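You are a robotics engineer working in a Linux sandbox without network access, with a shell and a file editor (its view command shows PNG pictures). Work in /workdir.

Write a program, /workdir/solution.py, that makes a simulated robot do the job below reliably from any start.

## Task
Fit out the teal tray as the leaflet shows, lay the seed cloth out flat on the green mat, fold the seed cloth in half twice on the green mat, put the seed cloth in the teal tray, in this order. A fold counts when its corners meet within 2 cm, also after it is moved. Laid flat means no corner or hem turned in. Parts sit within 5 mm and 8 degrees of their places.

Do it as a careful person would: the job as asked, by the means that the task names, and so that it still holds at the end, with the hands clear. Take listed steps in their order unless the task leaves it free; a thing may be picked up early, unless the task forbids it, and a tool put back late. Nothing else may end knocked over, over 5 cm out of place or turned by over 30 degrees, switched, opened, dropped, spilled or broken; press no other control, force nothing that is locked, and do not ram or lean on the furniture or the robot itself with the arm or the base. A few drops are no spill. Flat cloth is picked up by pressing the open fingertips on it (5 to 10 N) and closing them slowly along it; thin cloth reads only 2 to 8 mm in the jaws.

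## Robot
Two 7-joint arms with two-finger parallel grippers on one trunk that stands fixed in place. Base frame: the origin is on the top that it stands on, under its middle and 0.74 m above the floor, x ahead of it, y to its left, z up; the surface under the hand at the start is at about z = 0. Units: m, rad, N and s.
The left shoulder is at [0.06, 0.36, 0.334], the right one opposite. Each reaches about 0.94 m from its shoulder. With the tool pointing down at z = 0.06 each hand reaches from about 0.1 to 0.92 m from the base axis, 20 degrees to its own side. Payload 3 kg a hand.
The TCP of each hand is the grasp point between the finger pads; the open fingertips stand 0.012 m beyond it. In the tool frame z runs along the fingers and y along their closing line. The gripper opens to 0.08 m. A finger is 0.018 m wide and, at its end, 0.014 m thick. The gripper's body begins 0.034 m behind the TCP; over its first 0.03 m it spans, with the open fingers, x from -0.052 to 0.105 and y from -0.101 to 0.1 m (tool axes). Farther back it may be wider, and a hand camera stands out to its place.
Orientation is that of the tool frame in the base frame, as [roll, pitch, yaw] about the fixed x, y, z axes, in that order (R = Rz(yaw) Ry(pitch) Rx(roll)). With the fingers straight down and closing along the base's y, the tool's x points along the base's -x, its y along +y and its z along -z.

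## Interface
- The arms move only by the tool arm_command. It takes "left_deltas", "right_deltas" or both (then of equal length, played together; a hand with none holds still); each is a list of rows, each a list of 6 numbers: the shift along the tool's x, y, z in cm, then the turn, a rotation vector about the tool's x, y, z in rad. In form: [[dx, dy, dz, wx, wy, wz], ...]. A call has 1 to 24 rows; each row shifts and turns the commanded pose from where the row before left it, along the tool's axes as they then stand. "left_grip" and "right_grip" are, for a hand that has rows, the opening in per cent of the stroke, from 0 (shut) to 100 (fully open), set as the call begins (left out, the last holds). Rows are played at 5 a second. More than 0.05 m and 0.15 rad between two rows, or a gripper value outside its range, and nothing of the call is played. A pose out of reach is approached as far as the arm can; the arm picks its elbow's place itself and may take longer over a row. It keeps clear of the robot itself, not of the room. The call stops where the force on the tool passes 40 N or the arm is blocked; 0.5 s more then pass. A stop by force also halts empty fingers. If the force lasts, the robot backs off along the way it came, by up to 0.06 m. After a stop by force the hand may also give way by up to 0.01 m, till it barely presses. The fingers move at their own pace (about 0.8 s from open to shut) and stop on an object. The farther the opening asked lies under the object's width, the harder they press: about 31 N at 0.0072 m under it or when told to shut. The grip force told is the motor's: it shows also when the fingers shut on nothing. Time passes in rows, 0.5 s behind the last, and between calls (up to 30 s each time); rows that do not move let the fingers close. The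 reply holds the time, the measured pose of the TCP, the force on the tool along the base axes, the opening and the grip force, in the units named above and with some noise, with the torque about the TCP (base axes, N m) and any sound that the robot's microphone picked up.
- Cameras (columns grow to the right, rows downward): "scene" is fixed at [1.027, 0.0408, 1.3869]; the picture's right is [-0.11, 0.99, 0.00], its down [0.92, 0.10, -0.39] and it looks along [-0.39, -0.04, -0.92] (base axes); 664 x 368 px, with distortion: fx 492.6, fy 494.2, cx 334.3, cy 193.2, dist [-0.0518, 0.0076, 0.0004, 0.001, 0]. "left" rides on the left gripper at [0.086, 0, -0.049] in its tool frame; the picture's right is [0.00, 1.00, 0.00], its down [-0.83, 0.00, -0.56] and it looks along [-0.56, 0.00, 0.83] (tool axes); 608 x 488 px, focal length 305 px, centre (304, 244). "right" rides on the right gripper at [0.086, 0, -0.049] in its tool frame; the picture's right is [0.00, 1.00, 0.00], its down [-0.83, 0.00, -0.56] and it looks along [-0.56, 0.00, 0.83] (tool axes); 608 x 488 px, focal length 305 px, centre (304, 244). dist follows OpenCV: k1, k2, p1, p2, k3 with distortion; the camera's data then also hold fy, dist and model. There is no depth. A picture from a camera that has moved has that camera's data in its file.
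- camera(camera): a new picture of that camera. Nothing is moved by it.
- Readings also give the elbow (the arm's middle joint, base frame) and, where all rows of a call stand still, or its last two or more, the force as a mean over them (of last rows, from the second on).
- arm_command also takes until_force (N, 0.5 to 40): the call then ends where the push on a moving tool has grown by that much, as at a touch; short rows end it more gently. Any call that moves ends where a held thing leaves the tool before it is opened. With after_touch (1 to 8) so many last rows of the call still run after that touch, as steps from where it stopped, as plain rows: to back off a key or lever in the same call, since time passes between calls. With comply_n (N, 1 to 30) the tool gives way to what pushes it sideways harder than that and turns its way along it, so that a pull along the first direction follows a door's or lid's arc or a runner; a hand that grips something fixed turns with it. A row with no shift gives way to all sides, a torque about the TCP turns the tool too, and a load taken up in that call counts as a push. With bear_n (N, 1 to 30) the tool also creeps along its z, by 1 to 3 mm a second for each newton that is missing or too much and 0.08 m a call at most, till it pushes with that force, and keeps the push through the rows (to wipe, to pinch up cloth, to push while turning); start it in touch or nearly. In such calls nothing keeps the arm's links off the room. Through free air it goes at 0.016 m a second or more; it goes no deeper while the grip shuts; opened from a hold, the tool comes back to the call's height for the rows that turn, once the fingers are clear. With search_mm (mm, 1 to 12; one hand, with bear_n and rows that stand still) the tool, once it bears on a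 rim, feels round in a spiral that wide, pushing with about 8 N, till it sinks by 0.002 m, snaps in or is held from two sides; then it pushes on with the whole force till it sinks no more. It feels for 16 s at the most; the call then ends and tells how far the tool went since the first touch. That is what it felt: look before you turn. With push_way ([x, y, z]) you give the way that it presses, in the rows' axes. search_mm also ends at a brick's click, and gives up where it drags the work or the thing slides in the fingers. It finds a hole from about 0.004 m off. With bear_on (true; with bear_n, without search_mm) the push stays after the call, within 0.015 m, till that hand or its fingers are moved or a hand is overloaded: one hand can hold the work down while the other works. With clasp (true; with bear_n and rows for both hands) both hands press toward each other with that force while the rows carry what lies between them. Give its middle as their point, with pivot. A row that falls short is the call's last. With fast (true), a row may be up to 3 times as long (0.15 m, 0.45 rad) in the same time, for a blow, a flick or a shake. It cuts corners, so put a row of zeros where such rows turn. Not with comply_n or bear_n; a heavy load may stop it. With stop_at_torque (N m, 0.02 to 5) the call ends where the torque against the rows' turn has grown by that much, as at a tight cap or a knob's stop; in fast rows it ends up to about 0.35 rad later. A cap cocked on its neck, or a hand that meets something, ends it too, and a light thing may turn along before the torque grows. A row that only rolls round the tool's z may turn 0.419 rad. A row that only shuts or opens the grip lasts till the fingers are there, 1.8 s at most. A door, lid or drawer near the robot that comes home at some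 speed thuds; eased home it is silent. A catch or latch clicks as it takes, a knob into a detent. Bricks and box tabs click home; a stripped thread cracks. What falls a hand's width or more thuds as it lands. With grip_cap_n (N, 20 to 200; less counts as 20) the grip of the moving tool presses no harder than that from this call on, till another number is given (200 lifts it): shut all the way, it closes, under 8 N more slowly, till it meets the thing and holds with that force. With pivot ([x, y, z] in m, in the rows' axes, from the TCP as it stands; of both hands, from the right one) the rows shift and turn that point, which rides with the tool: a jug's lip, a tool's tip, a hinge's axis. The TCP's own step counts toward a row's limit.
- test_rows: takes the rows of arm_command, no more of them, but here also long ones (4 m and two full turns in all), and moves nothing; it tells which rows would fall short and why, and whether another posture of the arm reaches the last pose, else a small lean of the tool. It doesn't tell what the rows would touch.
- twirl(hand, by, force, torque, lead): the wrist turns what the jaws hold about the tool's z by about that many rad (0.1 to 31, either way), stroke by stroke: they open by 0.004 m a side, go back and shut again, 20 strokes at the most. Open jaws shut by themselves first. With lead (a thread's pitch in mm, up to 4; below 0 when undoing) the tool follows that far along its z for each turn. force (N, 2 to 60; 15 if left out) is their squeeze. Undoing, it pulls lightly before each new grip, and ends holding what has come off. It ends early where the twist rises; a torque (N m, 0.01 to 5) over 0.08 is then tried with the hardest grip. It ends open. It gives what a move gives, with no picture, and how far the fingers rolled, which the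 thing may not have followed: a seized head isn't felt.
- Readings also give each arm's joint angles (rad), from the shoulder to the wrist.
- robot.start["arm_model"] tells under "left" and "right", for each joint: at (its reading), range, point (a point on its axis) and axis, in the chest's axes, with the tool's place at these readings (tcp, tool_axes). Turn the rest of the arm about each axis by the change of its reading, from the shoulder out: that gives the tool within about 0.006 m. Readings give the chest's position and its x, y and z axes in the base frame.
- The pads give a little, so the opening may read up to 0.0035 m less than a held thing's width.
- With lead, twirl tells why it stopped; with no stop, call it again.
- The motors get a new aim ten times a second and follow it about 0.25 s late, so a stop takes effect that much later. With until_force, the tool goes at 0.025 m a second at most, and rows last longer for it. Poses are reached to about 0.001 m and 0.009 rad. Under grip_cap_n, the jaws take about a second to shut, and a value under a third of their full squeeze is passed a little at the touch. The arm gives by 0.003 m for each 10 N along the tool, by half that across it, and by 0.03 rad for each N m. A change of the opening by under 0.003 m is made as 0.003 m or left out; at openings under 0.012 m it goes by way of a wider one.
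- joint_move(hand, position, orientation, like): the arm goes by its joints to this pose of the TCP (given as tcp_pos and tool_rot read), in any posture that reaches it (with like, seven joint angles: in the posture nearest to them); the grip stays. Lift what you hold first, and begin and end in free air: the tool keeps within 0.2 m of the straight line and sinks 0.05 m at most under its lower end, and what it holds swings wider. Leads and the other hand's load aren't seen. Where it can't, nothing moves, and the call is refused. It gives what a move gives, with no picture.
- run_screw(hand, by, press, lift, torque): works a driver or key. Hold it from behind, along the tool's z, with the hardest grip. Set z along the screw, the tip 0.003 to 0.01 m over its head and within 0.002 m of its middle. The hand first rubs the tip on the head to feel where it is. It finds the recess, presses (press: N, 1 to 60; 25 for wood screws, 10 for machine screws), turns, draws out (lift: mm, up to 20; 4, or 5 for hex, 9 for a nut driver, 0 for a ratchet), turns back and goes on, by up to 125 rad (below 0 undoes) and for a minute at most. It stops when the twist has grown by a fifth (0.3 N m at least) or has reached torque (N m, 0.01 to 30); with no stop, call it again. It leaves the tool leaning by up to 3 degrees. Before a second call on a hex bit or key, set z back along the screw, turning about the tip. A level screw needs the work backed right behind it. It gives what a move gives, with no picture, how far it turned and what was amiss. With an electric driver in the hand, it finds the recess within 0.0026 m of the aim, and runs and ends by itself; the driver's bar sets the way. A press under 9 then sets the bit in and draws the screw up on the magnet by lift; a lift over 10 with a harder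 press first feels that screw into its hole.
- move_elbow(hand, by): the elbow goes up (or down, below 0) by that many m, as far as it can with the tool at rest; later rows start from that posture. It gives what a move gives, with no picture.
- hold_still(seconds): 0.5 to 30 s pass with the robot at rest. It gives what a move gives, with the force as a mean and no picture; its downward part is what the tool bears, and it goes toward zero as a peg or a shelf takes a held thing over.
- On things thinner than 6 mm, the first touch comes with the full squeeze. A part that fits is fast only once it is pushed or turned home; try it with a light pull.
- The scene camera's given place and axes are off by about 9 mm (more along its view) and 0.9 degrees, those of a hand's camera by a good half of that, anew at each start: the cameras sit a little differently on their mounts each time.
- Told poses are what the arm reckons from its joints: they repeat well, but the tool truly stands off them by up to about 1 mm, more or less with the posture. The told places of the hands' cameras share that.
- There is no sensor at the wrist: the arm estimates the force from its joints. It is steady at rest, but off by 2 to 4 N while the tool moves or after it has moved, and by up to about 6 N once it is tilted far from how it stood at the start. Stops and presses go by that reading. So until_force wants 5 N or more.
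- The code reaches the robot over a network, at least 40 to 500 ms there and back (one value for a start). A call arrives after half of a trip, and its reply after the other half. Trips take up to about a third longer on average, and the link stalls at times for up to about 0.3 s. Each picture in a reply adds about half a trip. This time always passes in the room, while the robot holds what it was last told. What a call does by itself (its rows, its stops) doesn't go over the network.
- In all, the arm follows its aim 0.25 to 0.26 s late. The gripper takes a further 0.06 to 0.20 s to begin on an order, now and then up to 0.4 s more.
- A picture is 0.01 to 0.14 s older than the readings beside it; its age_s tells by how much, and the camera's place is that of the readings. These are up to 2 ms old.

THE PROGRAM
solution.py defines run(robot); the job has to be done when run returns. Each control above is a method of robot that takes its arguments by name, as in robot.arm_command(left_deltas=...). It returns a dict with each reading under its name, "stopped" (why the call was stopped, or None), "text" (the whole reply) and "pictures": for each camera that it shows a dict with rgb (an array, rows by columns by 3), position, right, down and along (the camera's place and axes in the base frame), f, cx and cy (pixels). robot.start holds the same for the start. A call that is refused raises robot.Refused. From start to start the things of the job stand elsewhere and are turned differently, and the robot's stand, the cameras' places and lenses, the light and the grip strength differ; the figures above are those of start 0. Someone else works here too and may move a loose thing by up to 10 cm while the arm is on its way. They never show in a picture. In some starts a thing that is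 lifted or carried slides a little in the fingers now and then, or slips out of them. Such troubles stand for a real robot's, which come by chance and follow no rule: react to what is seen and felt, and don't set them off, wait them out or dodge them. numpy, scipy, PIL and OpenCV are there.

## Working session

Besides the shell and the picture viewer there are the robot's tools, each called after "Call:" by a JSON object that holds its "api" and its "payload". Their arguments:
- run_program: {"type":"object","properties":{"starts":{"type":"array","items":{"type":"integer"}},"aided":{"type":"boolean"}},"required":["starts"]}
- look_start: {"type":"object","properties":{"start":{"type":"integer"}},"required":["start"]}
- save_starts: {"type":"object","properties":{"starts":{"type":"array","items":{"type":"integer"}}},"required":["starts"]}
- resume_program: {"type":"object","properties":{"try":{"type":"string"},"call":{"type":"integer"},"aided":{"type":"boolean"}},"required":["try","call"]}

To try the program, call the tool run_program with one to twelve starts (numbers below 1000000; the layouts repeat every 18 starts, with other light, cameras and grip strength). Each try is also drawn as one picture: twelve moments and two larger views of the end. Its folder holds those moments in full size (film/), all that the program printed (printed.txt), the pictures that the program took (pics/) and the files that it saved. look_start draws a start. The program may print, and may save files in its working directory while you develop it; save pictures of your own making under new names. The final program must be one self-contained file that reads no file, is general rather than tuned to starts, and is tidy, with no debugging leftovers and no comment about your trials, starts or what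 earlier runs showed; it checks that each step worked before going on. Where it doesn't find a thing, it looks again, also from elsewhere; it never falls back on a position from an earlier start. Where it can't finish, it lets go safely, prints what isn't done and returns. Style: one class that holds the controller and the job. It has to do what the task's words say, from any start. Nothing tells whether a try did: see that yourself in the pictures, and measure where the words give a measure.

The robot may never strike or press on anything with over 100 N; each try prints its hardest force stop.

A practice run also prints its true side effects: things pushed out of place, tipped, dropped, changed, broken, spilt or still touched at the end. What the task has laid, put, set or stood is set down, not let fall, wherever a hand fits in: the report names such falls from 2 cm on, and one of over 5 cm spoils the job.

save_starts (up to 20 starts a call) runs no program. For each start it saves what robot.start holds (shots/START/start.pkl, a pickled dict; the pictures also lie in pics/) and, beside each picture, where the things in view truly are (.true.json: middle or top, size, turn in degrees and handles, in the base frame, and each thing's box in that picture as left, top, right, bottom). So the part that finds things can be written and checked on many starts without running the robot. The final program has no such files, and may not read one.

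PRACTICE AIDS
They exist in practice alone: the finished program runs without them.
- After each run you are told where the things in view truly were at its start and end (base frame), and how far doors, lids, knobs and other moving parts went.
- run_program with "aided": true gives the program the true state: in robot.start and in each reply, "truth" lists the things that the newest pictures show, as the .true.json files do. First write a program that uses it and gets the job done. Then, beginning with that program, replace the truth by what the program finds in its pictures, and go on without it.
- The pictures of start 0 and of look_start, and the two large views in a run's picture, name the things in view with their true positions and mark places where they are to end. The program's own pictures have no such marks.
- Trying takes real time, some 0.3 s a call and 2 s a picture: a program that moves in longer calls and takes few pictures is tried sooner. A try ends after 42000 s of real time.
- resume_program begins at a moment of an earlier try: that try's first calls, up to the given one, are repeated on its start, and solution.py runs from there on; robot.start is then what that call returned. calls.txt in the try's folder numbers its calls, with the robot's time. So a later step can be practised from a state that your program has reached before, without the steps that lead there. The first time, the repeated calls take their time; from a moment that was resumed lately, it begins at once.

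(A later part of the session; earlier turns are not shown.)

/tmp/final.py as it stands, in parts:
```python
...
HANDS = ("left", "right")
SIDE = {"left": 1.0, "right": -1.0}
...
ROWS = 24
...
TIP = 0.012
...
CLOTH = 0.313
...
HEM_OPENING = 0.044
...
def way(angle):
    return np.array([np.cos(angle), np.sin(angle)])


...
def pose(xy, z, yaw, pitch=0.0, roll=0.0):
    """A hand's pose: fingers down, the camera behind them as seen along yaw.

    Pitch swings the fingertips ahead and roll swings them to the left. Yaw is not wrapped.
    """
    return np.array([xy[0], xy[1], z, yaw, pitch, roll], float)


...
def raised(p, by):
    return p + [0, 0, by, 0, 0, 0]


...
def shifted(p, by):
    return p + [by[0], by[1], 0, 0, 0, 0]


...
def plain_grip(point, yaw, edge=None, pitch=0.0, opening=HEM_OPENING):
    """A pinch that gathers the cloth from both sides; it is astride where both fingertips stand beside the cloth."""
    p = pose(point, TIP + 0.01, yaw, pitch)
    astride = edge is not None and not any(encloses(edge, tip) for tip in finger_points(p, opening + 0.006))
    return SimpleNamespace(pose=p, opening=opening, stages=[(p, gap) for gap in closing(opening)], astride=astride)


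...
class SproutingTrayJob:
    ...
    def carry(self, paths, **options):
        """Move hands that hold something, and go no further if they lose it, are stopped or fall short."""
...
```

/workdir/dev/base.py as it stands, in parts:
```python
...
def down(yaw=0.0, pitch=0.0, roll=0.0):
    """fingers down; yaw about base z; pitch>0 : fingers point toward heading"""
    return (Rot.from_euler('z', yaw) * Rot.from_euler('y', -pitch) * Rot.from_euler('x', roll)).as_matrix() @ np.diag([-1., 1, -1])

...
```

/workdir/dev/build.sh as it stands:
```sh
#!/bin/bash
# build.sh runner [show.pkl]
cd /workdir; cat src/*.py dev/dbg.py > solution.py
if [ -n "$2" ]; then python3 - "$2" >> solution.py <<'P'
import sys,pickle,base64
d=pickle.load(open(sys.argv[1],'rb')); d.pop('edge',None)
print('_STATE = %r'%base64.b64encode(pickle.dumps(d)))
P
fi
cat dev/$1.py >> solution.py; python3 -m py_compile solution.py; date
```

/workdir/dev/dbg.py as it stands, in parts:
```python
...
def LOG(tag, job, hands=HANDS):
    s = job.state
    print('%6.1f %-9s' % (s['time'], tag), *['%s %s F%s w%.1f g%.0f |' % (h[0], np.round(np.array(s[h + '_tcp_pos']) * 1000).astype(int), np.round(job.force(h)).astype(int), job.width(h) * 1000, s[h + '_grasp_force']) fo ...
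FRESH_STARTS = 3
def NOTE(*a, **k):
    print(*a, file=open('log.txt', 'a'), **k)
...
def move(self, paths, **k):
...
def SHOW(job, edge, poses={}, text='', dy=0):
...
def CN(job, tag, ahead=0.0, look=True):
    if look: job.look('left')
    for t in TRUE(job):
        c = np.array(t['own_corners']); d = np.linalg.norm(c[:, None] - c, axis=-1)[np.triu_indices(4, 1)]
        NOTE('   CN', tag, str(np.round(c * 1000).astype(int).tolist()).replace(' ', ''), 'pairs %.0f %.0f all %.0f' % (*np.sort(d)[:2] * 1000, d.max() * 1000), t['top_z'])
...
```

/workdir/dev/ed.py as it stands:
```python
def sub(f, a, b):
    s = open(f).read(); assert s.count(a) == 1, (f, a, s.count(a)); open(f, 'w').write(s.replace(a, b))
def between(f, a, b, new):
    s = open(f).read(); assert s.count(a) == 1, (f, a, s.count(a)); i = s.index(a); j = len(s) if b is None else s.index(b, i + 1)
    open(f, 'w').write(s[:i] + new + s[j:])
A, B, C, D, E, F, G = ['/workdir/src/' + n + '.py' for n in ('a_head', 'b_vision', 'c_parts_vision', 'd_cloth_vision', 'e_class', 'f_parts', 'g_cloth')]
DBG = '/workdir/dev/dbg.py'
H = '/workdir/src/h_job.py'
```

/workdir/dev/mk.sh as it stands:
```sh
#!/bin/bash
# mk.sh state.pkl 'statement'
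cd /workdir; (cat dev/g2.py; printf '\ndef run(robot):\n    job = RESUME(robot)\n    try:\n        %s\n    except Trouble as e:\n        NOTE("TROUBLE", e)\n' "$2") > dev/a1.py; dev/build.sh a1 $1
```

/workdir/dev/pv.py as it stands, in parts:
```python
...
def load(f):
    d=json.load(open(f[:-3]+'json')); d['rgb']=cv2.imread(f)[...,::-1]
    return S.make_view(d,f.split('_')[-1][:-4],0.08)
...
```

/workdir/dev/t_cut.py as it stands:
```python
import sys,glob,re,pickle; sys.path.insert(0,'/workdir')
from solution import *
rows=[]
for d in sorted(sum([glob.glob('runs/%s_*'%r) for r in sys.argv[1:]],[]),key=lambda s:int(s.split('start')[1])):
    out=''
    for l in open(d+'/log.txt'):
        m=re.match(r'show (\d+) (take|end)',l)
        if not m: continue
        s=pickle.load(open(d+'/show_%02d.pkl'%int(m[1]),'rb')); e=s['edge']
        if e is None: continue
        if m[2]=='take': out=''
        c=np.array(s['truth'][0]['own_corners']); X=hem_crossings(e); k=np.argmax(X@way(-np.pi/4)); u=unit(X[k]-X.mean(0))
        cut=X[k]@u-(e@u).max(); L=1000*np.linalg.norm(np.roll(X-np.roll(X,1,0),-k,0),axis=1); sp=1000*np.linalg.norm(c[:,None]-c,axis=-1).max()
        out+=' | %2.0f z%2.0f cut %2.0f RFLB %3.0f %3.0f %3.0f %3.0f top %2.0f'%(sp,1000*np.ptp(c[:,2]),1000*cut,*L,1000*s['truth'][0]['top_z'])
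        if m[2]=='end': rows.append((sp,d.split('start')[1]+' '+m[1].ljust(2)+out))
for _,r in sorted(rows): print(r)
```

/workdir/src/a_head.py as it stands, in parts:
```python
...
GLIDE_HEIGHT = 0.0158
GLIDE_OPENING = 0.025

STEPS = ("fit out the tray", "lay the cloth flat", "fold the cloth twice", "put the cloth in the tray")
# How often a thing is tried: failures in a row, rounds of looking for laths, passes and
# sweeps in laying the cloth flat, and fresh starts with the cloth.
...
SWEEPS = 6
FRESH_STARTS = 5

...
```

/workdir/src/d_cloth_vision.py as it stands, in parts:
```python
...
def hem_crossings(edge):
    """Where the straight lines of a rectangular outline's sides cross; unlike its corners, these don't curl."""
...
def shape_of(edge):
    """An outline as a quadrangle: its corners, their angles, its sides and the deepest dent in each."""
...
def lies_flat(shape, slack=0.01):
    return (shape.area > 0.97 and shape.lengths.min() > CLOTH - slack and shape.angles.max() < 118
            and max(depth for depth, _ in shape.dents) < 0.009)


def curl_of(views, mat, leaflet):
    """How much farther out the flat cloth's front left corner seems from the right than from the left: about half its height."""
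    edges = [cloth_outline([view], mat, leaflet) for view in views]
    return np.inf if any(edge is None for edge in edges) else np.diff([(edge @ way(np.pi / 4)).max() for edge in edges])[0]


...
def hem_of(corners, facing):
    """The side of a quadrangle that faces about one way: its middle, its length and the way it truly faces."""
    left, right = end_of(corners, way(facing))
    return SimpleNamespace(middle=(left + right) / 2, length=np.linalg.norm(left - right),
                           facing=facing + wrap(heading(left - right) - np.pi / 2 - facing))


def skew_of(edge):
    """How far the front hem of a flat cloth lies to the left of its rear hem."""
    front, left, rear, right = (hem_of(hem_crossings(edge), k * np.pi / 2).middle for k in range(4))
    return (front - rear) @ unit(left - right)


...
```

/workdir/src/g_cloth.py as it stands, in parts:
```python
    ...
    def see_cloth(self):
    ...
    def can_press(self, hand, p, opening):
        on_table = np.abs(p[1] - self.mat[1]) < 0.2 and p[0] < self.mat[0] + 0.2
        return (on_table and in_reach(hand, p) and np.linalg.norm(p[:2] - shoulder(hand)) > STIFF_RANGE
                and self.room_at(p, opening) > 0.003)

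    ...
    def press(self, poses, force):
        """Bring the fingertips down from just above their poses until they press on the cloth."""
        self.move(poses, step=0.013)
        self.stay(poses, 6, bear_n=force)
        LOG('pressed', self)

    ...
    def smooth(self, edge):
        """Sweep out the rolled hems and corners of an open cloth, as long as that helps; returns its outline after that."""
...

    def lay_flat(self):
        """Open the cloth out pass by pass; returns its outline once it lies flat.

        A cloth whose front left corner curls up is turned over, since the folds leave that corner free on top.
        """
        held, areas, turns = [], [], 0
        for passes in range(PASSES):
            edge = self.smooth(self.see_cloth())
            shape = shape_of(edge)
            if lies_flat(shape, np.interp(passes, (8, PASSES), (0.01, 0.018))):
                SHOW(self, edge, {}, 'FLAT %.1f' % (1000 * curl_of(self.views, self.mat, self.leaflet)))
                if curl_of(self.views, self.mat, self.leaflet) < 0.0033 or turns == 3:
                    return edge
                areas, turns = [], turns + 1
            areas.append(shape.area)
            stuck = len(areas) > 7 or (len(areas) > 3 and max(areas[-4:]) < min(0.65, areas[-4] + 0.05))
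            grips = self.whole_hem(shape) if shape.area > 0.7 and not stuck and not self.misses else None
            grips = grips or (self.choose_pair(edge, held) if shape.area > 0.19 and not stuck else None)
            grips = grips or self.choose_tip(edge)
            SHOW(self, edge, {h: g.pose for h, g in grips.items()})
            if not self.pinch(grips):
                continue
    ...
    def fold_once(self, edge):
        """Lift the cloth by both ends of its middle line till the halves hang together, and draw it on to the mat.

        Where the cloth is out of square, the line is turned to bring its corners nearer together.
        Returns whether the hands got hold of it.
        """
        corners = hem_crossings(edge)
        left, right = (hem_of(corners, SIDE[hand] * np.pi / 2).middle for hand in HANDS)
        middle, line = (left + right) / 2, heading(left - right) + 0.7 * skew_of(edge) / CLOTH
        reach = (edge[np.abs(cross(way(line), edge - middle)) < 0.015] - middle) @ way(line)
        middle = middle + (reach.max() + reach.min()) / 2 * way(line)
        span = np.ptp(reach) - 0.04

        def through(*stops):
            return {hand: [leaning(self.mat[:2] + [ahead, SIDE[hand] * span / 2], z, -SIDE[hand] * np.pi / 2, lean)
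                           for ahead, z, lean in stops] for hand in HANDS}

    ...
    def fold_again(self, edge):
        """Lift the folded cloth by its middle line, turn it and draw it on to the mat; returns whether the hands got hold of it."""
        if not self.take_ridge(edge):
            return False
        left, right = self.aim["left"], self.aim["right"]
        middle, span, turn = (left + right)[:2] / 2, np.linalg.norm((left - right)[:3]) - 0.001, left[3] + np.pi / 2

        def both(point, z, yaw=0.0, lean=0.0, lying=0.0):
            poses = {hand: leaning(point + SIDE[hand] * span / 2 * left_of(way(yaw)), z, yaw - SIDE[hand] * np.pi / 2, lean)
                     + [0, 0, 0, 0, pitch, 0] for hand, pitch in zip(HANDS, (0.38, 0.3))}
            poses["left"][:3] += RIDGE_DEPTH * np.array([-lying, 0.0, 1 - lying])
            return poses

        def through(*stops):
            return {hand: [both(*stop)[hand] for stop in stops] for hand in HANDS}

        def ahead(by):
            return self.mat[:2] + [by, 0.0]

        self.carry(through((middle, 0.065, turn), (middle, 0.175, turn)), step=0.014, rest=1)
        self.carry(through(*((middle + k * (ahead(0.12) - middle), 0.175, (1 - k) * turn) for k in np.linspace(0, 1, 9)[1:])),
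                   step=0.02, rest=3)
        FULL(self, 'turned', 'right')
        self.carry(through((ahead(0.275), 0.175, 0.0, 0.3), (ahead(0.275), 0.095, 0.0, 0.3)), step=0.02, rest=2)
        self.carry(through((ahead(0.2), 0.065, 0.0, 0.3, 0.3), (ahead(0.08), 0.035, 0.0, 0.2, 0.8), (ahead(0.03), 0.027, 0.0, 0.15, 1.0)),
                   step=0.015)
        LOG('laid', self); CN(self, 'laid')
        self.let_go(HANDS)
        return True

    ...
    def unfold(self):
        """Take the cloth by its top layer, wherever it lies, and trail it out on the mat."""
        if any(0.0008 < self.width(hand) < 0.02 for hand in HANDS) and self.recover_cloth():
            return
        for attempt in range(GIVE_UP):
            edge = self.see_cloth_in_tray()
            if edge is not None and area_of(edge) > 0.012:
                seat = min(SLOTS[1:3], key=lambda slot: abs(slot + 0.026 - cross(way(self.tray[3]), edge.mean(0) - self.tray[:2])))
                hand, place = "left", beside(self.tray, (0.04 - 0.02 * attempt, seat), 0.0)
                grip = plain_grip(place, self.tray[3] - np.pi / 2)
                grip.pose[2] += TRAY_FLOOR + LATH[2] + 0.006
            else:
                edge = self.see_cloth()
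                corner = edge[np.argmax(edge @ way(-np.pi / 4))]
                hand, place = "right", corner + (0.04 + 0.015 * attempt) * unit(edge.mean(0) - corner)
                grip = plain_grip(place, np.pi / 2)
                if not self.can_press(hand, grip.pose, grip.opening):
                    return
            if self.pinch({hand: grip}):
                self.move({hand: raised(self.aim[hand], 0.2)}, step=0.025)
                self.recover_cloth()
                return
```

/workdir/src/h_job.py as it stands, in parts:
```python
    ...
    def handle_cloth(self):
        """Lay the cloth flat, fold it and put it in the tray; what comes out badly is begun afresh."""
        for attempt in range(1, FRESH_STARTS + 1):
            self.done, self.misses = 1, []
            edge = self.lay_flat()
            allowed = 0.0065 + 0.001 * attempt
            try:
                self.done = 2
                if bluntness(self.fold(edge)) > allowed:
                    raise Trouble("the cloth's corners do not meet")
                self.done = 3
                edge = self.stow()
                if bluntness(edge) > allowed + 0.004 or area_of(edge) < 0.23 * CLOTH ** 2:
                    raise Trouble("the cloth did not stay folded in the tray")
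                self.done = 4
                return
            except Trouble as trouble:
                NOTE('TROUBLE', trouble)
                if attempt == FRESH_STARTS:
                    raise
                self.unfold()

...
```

View /workdir/v/a.png

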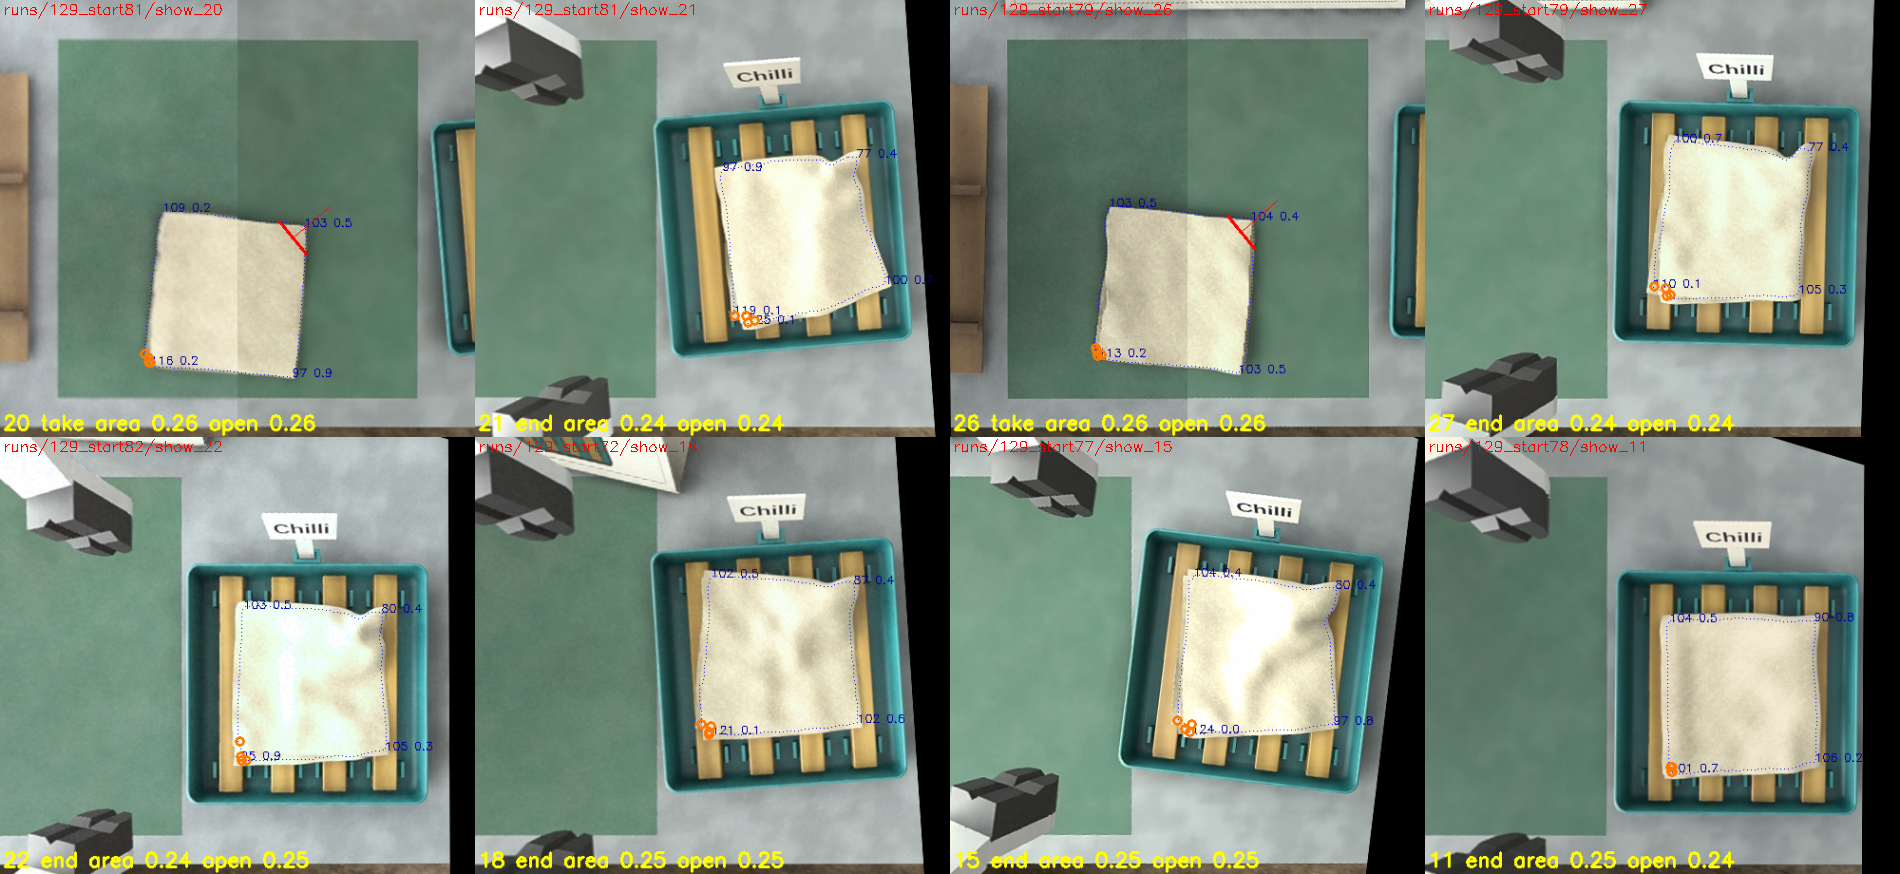

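```bash
cd /workdir && grep -B3 -h "would meet" runs/129_start{74,83}/log.txt | grep -E "SHORT|unwind" | cut -c1-190 | head -12; for s in 72 73 74 75 76 77 78 79 80 81 82 83; do echo -n "$s: "; awk '/CN laid/{f=1;next} f&&/unwind left/{printf "%s,%s,%s ",$3,$4,$5} f&&/CN FOLDED/{printf "| "; f=0}' runs/129_start$s/log.txt; echo; done; python3 - <<'E'
import pickle,glob,numpy as np
s=pickle.load(open(glob.glob('/workdir/shots/*/start.pkl')[0],'rb')); m=s['arm_model']['left']
print({k:(v if k!='joints' else None) for k,v in m.items()} if isinstance(m,dict) else '')
for j in (m['joints'] if isinstance(m,dict) and 'joints' in m else []): print(j)
E
```

```text
1183.6 SHORT left [ 0.629  0.114  0.183 -1.571  0.38   0.   ] off 43 [-2.37 -0.26  2.79  2.23  0.78  0.51 -1.43] [0.19, 0.272, 0.6201]  || left hand out of reach, approached as far as the ar
1685.0 SHORT left [ 0.63   0.113  0.183 -1.571  0.38   0.   ] off 43 [-2.37 -0.26  2.79  2.23  0.76  0.51 -1.42] [0.191, 0.2711, 0.6201]  || left hand out of reach, approached as far as the 
1960.3 SHORT left [ 0.63   0.113  0.183 -1.571  0.38   0.   ] off 54 [-2.19 -0.25  2.64  2.27  0.82  0.48 -1.35] [0.1781, 0.2621, 0.6221]  || left hand out of reach, approached as far as the
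72: | [-1.32,0.37,1.94 | | [-1.22,0.47,1.88 | | [-1.52,0.25,2.09 | 
73: | [-1.16,0.57,1.86 | | [-1.31,0.38,1.93 | | [-1.31,0.36,1.92 | | [-1.2,0.52,1.87 | 
74: | [-1.28,0.7,1.93 | | | [-1.34,0.63,1.95 | [-0.27,-0.23,0.64 | [-1.28,0.7,1.93 | 
75: | [-1.25,0.45,1.9 | | [-1.21,0.52,1.88 | 
76: | [-1.3,0.68,1.94 | | [-1.3,0.7,1.94 | 
77: | [-0.7,0.33,1.48 | | [-0.68,0.31,1.45 | | [-0.68,0.29,1.45 | 
78: | [-1.31,0.38,1.92 | | [-1.25,0.44,1.89 | 
79: | [-0.32,0.08,1. | | [-0.67,0.22,1.41 | 
80: | [-1.16,0.57,1.86 | | [-1.16,0.6,1.86 | | [-1.31,0.39,1.93 | 
81: | [-1.49,0.27,2.07 | | [-0.09,-0.15,0.56 | [-1.34,0.36,1.94 | 
82: | [-1.29,0.67,1.93 | 
83: | [-1.3,0.68,1.94 | | [-1.96,0.25,2.43 | | | 
{'at': [0.03613, 0.00768, -0.00436, 2.31937, -0.00035, 0.81489, 0.03264], 'range': [[-2.86234, 2.86234], [-1.72788, 1.72788], [-2.86234, 2.86234], [0.10472, 3.03687], [-2.86234, 2.86234], [-0.57596, 3.12414], [-3.64774, 2.07694]], 'point': [[0.06, 0.36, 0.0], [0.06, 0.36, 0.0], [0.0624, 0.3599, 0.316], [0.1449, 0.3573, 0.3154], [0.4806, 0.3467, 0.1119], [0.4806, 0.3467, 0.1119], [0.5686, 0.3439, 0.0049]], 'axis': [[0.0, 0.0, -1.0], [0.0361, 0.9993, 0.0], [-0.0077, 0.0003, -1.0], [0.0317, 0.9995, 0.0], [-0.727, 0.023, 0.6862], [0.0319, 0.9995, 0.0002], [0.0004, -0.0003, 1.0]], 'slides': [False, False, False, False, False, False, False], 'tcp': [0.5685, 0.3439, -0.0951], 'tool_axes': [[-1.0, -0.0008, 0.0004], [-0.0008, 1.0, 0.0003], [-0.0004, 0.0003, -1.0]]}
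```

```bash
cd /workdir && python3 dev/t_cut.py 123 129
```

```text
80 18 |  7 z 3 cut  3 RFLB 161 160 162 158 top 13 |  6 z 4 cut  3 RFLB 167 159 150 154 top 47
78 11 |  8 z 3 cut  2 RFLB 161 161 161 156 top 12 |  7 z 5 cut  2 RFLB 162 155 154 154 top 42
60 10 |  9 z 5 cut  3 RFLB 160 159 162 157 top 16 |  7 z 5 cut  2 RFLB 163 158 153 150 top 39
75 21 | 10 z 4 cut  3 RFLB 163 164 159 153 top 14 |  8 z 3 cut  5 RFLB 166 161 153 151 top 39
68 9  |  9 z 6 cut  3 RFLB 163 158 160 159 top 13 |  8 z 5 cut  4 RFLB 166 155 153 152 top 41
61 17 | 10 z 9 cut  2 RFLB 161 159 159 157 top 13 |  9 z 7 cut  7 RFLB 166 156 144 143 top 50
72 9  | 14 z14 cut  3 RFLB 166 159 159 154 top 15 |  9 z 9 cut  5 RFLB 167 158 145 147 top 46
73 23 | 16 z10 cut  3 RFLB 165 159 160 160 top 15 | 11 z 8 cut  3 RFLB 171 162 149 150 top 40
75 13 | 11 z 7 cut  4 RFLB 161 161 160 155 top 19 | 12 z 6 cut  5 RFLB 169 160 148 150 top 46
64 13 | 13 z 4 cut  4 RFLB 162 160 160 159 top 17 | 12 z 9 cut  5 RFLB 168 159 153 154 top 40
66 23 | 19 z10 cut  2 RFLB 161 158 160 156 top 17 | 12 z 8 cut  5 RFLB 170 156 144 139 top 51
71 10 | 12 z 9 cut  3 RFLB 163 159 159 157 top 17 | 12 z10 cut  2 RFLB 169 162 153 153 top 41
77 56 | 16 z 5 cut  2 RFLB 160 155 161 156 top 19 | 13 z 4 cut  4 RFLB 167 158 150 154 top 41
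72 18 | 14 z 4 cut  7 RFLB 163 164 160 155 top 16 | 14 z 4 cut 12 RFLB 172 167 146 144 top 47
77 35 | 17 z11 cut  2 RFLB 160 156 159 156 top 17 | 14 z11 cut  5 RFLB 168 160 153 151 top 44
72 34 | 16 z 8 cut  7 RFLB 164 164 159 156 top 20 | 15 z 6 cut  9 RFLB 173 149 146 139 top 50
74 13 | 19 z 9 cut  5 RFLB 164 157 158 154 top 16 | 15 z 8 cut  5 RFLB 169 158 147 146 top 42
83 15 | 16 z 5 cut  4 RFLB 163 161 160 159 top 17 | 15 z 4 cut  4 RFLB 168 157 155 150 top 39
78 37 | 17 z 7 cut  4 RFLB 161 161 159 156 top 16 | 15 z 5 cut  6 RFLB 167 164 145 147 top 45
65 14 | 16 z 5 cut  7 RFLB 171 160 158 155 top 21 | 15 z 6 cut 11 RFLB 171 163 140 138 top 55
77 15 | 18 z 9 cut  7 RFLB 162 165 157 153 top 16 | 18 z 5 cut 12 RFLB 171 168 145 143 top 46
62 10 | 22 z 8 cut  6 RFLB 164 160 159 156 top 17 | 18 z 6 cut  7 RFLB 167 157 153 153 top 35
79 27 |  9 z 5 cut  6 RFLB 164 161 159 154 top 16 | 20 z 6 cut 10 RFLB 170 154 145 141 top 52
70 9  | 20 z19 cut  0 RFLB 161 157 159 156 top 20 | 20 z18 cut  4 RFLB 169 159 147 145 top 50
76 26 | 19 z 3 cut  5 RFLB 165 157 158 154 top 18 | 20 z 2 cut 10 RFLB 172 162 142 150 top 47
82 22 | 25 z 8 cut  3 RFLB 167 162 161 158 top 20 | 21 z 7 cut  5 RFLB 167 159 145 144 top 49
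81 21 | 11 z 5 cut  6 RFLB 165 161 159 157 top 14 | 22 z 7 cut 12 RFLB 173 164 143 133 top 54
76 42 | 21 z 5 cut  4 RFLB 161 162 157 153 top 18 | 22 z 3 cut 11 RFLB 170 172 140 142 top 46
63 25 | 22 z12 cut  5 RFLB 171 159 159 156 top 24 | 23 z14 cut  8 RFLB 171 159 139 139 top 56
79 10 | 21 z 2 cut  5 RFLB 162 161 159 155 top 17 | 23 z 2 cut 10 RFLB 168 170 149 147 top 38
69 26 | 25 z23 cut  6 RFLB 162 164 160 156 top 24 | 23 z22 cut  3 RFLB 165 156 151 151 top 46
80 45 | 29 z15 cut  8 RFLB 164 167 161 156 top 18 | 25 z13 cut 11 RFLB 168 173 153 141 top 49
```

```bash
cd /workdir && cp -r src dev/old/src_129 && cat > /tmp/e.py <<'E'
import sys; sys.path.insert(0,'/workdir/dev')
from ed import *
sub(G, '''    def lay_flat(self):''', '''    def square_up(self, edge):
        """Stretch a flat cloth that is out of square along its shorter diagonal; returns its outline after that.

        It is stretched a little too far, since part of the stretch goes back once the cloth is lifted.
        """
        sense = np.sign(skew_of(edge) - BEST_SKEW)
        for _ in range(3 if abs(skew_of(edge) - BEST_SKEW) > 0.003 else 0):
            excess = sense * (skew_of(edge) - BEST_SKEW) + 0.003
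            corners = hem_crossings(edge)
            outward = way(hem_of(corners, np.pi / 2).facing + sense * np.pi / 4)
            poses = {}
            for hand, radius in product(HANDS, np.linspace(0.07, 0.17, 11)):
                p = pose(corners.mean(0) + SIDE[hand] * radius * outward, TIP + 0.01, -SIDE[hand] * np.pi / 2)
                if self.can_press(hand, p, 0.0):
                    poses[hand] = p
            NOTE('   square %.1f' % (1000 * skew_of(edge)), *[np.round(1000 * np.linalg.norm(p[:2] - corners.mean(0))) for p in poses.values()])
            if excess < 0.003 or len(poses) < 2:
                break
            pull = min(0.002 + excess / 0.75, 0.018)
            self.move({hand: [raised(p, 0.1), raised(p, 0.025)] for hand, p in poses.items()}, opening=0.0, rest=1)
            self.press(poses, 6)
            self.move({hand: shifted(self.aim[hand], SIDE[hand] * pull / 2 * outward) for hand in HANDS}, step=0.002, rest=2, bear_n=6)
            LOG('pulled', self)
            self.move({hand: raised(self.aim[hand], 0.04) for hand in HANDS}, step=0.01)
            edge = self.see_cloth()
        return edge

    def lay_flat(self):''')
sub(G, '''                if curl_of(self.views, self.mat, self.leaflet) < 0.0033 or turns == 3:
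                    return edge
''', '''                if curl_of(self.views, self.mat, self.leaflet) < 0.0033 or turns >= 3:
                    edge = self.square_up(edge)
                    shape = shape_of(edge)
                    if lies_flat(shape, 0.018):
                        return edge
''')
between(G, '''        Where the cloth is out of square, the line is turned''', '''        Returns whether the hands got hold''', '')
sub(G, ''' + 0.7 * skew_of(edge) / CLOTH''', '')
sub(G, '''                grip = plain_grip(place, self.tray[3] - np.pi / 2)
''', '''                grip = plain_grip(place, self.tray[3] - np.pi / 2, opening=HEM_OPENING + 0.012 * attempt)
''')
sub(G, '''(0.04 - 0.02 * attempt, seat)''', '''(0.025 - 0.01 * attempt, seat)''')
sub(A, '''GLIDE_OPENING = 0.025
''', '''GLIDE_OPENING = 0.025
# The skew of the flat cloth that makes up for how its layers shift as the second fold is laid down.
BEST_SKEW = -0.004
''')
sub(A, 'FRESH_STARTS = 5', 'FRESH_STARTS = 8')
sub(H, '''allowed = 0.0065 + 0.001 * attempt''', '''allowed = 0.007 + 0.0005 * attempt''')
sub(H, '''allowed + 0.004 or''', '''allowed or''')
sub(DBG, 'FRESH_STARTS = 3\n', '')
E
python3 /tmp/e.py && cat >> dev/g2.py <<'E'
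def JLOG(job):
    play = job.play
    def p(lines, rest, options):
        r = play(lines, rest, options); NOTE('   J', np.round(job.aim['left'], 2), np.round(job.state['left_joint angles'], 2), np.round(job.state['right_joint angles'][:3], 2)); return r
    job.play = p
def T4(job):
    global ROWS
    e = job.square_up(job.smooth(job.see_cloth())); job.fold_once(e); e = job.see_cloth(); CN(job, 'FOLDED', 0, False); SHOW(job, e)
    JLOG(job); job.fold_again(e); job.see_cloth(); CN(job, 'FOLDED', 0, False)
E
dev/mk.sh runs/124_start70/show_09.pkl 'T4(job)'
```

```text
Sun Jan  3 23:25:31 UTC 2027
```

Call:
{"api": "resume_program", "payload": {"try": "124_start70", "call": 213, "aided": true}}

```text
start 70: the program ran to its end; ended at 435 s after 82 calls; force stops 0; side effects: none; picture: runs/135_start70/film.png
truly, at the start (base frame, m): teal tray middle [0.529, 0.32, 0.016], turned 88.0 degrees; bamboo lath middle [0.556, -0.466, 0.01], turned 117.0 degrees; bamboo lath middle [0.544, -0.342, 0.022], turned 88.0 degrees; bamboo lath middle [0.546, -0.288, 0.022], turned 88.0 degrees; bamboo lath middle [0.548, -0.234, 0.022], turned 88.0 degrees; white seed label middle [0.377, -0.28, 0.049], turned 88.0 degrees; seed cloth middle [0.512, 0.004, 0.025], its own corners [[0.61, 0.024, 0.013], [0.527, 0.016, 0.001], [0.417, 0.003, 0.001], [0.543, -0.028, 0.033]], 14% lying open; teal tray top [0.536, 0.32, 0.016], turned 88.0 degrees; parts board middle [0.515, -0.314, 0.014], turned 88.0 degrees
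truly, at the end (base frame, m): teal tray middle [0.529, 0.32, 0.016], turned 88.0 degrees; bamboo lath middle [0.556, -0.466, 0.01], turned 117.0 degrees; bamboo lath middle [0.544, -0.342, 0.022], turned 88.0 degrees; bamboo lath middle [0.546, -0.288, 0.022], turned 88.0 degrees; bamboo lath middle [0.548, -0.234, 0.022], turned 88.0 degrees; white seed label middle [0.377, -0.28, 0.049], turned 88.0 degrees; seed cloth middle [0.592, -0.008, 0.004], its own corners [[0.664, -0.088, 0.004], [0.668, -0.082, 0.005], [0.664, -0.085, 0.006], [0.654, -0.083, 0.001]], 27% lying open; green mat top [0.51, 0.005, 0.0], turned 90.0 degrees; teal tray top [0.536, 0.32, 0.016], turned 88.0 degrees; parts board middle [0.515, -0.314, 0.014], turned 88.0 degrees; leaflet middle [0.188, -0.021, 0.133], turned 94.0 degrees
```

```bash
cd /workdir; grep -E "CN F|square| J |unwind" runs/135_start70/log.txt | cut -c1-150 | uniq -w 40
```

```text
   square 2.2 160.0 170.0
   square -8.4 160.0 170.0
   CN FOLDED [[620,-153,1],[618,164,1],[619,163,2],[620,-153,5]] pairs 2 4 all 317 0.009
   J [ 0.47  0.    0.14 -0.01  0.36  0.  ] [-0.09  0.35  0.78  2.33 -1.11  0.51  1.6 ] [ 0.18 -0.43 -0.2 ]
   J [ 0.47  0.    0.05 -0.01  0.36  0.  ] [ 0.06  0.61  0.6   2.22 -1.48  0.5   1.89] [ 0.18 -0.44 -0.2 ]
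   J [ 0.47  0.    0.02 -0.01  0.36  0.  ] [ 0.09  0.67  0.56  2.18 -1.55  0.5   1.95] [ 0.18 -0.44 -0.2 ]
   J [ 0.48  0.01  0.02 -0.01  0.36 -0.  ] [ 0.1   0.69  0.55  2.17 -1.56  0.5   1.95] [ 0.18 -0.44 -0.2 ]
   J [ 0.48  0.    0.02 -0.01  0.36 -0.  ] [ 0.1   0.69  0.55  2.17 -1.57  0.5   1.96] [ 0.18 -0.44 -0.2 ]
   J [ 0.48  0.    0.02 -0.    0.36  0.  ] [ 0.1   0.69  0.56  2.17 -1.56  0.51  1.96] [ 0.18 -0.44 -0.2 ]
   J [ 0.47  0.    0.02 -0.01  0.36 -0.  ] [ 0.1   0.69  0.55  2.17 -1.56  0.5   1.95] [ 0.18 -0.44 -0.2 ]
   J [ 0.47  0.01  0.02 -0.    0.35  0.  ] [ 0.1   0.69  0.56  2.17 -1.55  0.51  1.94] [ 0.18 -0.44 -0.2 ]
   J [ 0.47  0.01  0.02 -0.01  0.37  0.  ] [ 0.1   0.68  0.55  2.17 -1.57  0.51  1.97] [ 0.18 -0.44 -0.2 ]
   J [ 0.47  0.    0.02 -0.    0.36  0.  ] [ 0.1   0.69  0.56  2.17 -1.55  0.5   1.95] [ 0.18 -0.44 -0.2 ]
   J [ 0.47  0.    0.03 -0.    0.35  0.  ] [ 0.09  0.66  0.57  2.19 -1.51  0.5   1.92] [ 0.18 -0.44 -0.2 ]
   J [ 0.47  0.    0.07 -0.01  0.5   0.  ] [ 0.12  0.52  0.57  2.26 -1.63  0.54  2.08] [ 0.18 -0.44 -0.2 ]
   J [ 0.47  0.    0.18 -0.01  0.38  0.  ] [-0.1   0.22  0.82  2.36 -0.92  0.5   1.47] [ 0.64  0.6  -0.1 ]
   J [ 0.63  0.06  0.18 -1.57  0.38  0.  ] [-0.67  0.95  1.22  1.94 -0.77  0.78 -0.72] [ 0.72  0.46 -0.28]
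   J [ 0.78  0.06  0.1  -1.57  0.38  0.3 ] [-0.36  1.22  0.96  1.43 -0.98  0.59 -0.87] [ 0.58  0.92 -0.23]
   J [ 0.53  0.06  0.03 -1.57  0.38  0.15] [-0.43  0.9   0.75  2.17 -1.36  0.2  -0.21] [0.59 0.6  0.06]
   J [ 0.53  0.06  0.13 -1.57  0.38  0.15] [-0.68  0.76  1.07  2.3  -1.08  0.34 -0.42] [ 0.74  0.34 -0.13]
   J [ 0.51  0.12  0.36 -1.57 -0.05  0.  ] [-1.19  0.54  1.87  2.11 -0.57  1.29 -0.65] [ 0.69 -0.11 -0.16]
   unwind left [-1.19  0.54  1.87  2.11 -0.57  1.29 -0.65] [ 0.39 -0.12  0.11  2.14 -0.03  1.15 -1.06] [-1. -0.  0.  1. -2. -4.]
   CN FOLDED [[664,-88,4],[668,-82,5],[664,-85,6],[654,-83,1]] pairs 4 5 all 15 0.016
```

```bash
cd /workdir && cat > /tmp/e.py <<'E'
import sys; sys.path.insert(0,'/workdir/dev')
from ed import *
sub(G, '''excess = sense * (skew_of(edge) - BEST_SKEW) + 0.003''', '''excess = sense * (skew_of(edge) - BEST_SKEW) + 0.005''')
sub(G, '''        self.carry(through((middle, 0.065, turn), (middle, 0.175, turn)), step=0.014, rest=1)
        self.carry(through(*((middle + k * (ahead(0.12) - middle), 0.175,''', '''        top = middle + [0.035, -0.5 * middle[1]]
        self.carry(through((middle, 0.065, turn), (middle, 0.13, turn), (top, 0.175, turn)), step=0.014, rest=1)
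        NOTE('   J', np.round(self.state['left_joint angles'], 2), np.round(self.state['right_joint angles'], 2))
        self.carry(through(*((top + k * (ahead(0.12) - top), 0.175,''')
E
python3 /tmp/e.py && sed -i 's/^def NOTE/FRESH_STARTS = 2\ndef NOTE/' dev/dbg.py && dev/build.sh r_cloth
```

```text
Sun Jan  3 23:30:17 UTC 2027
```

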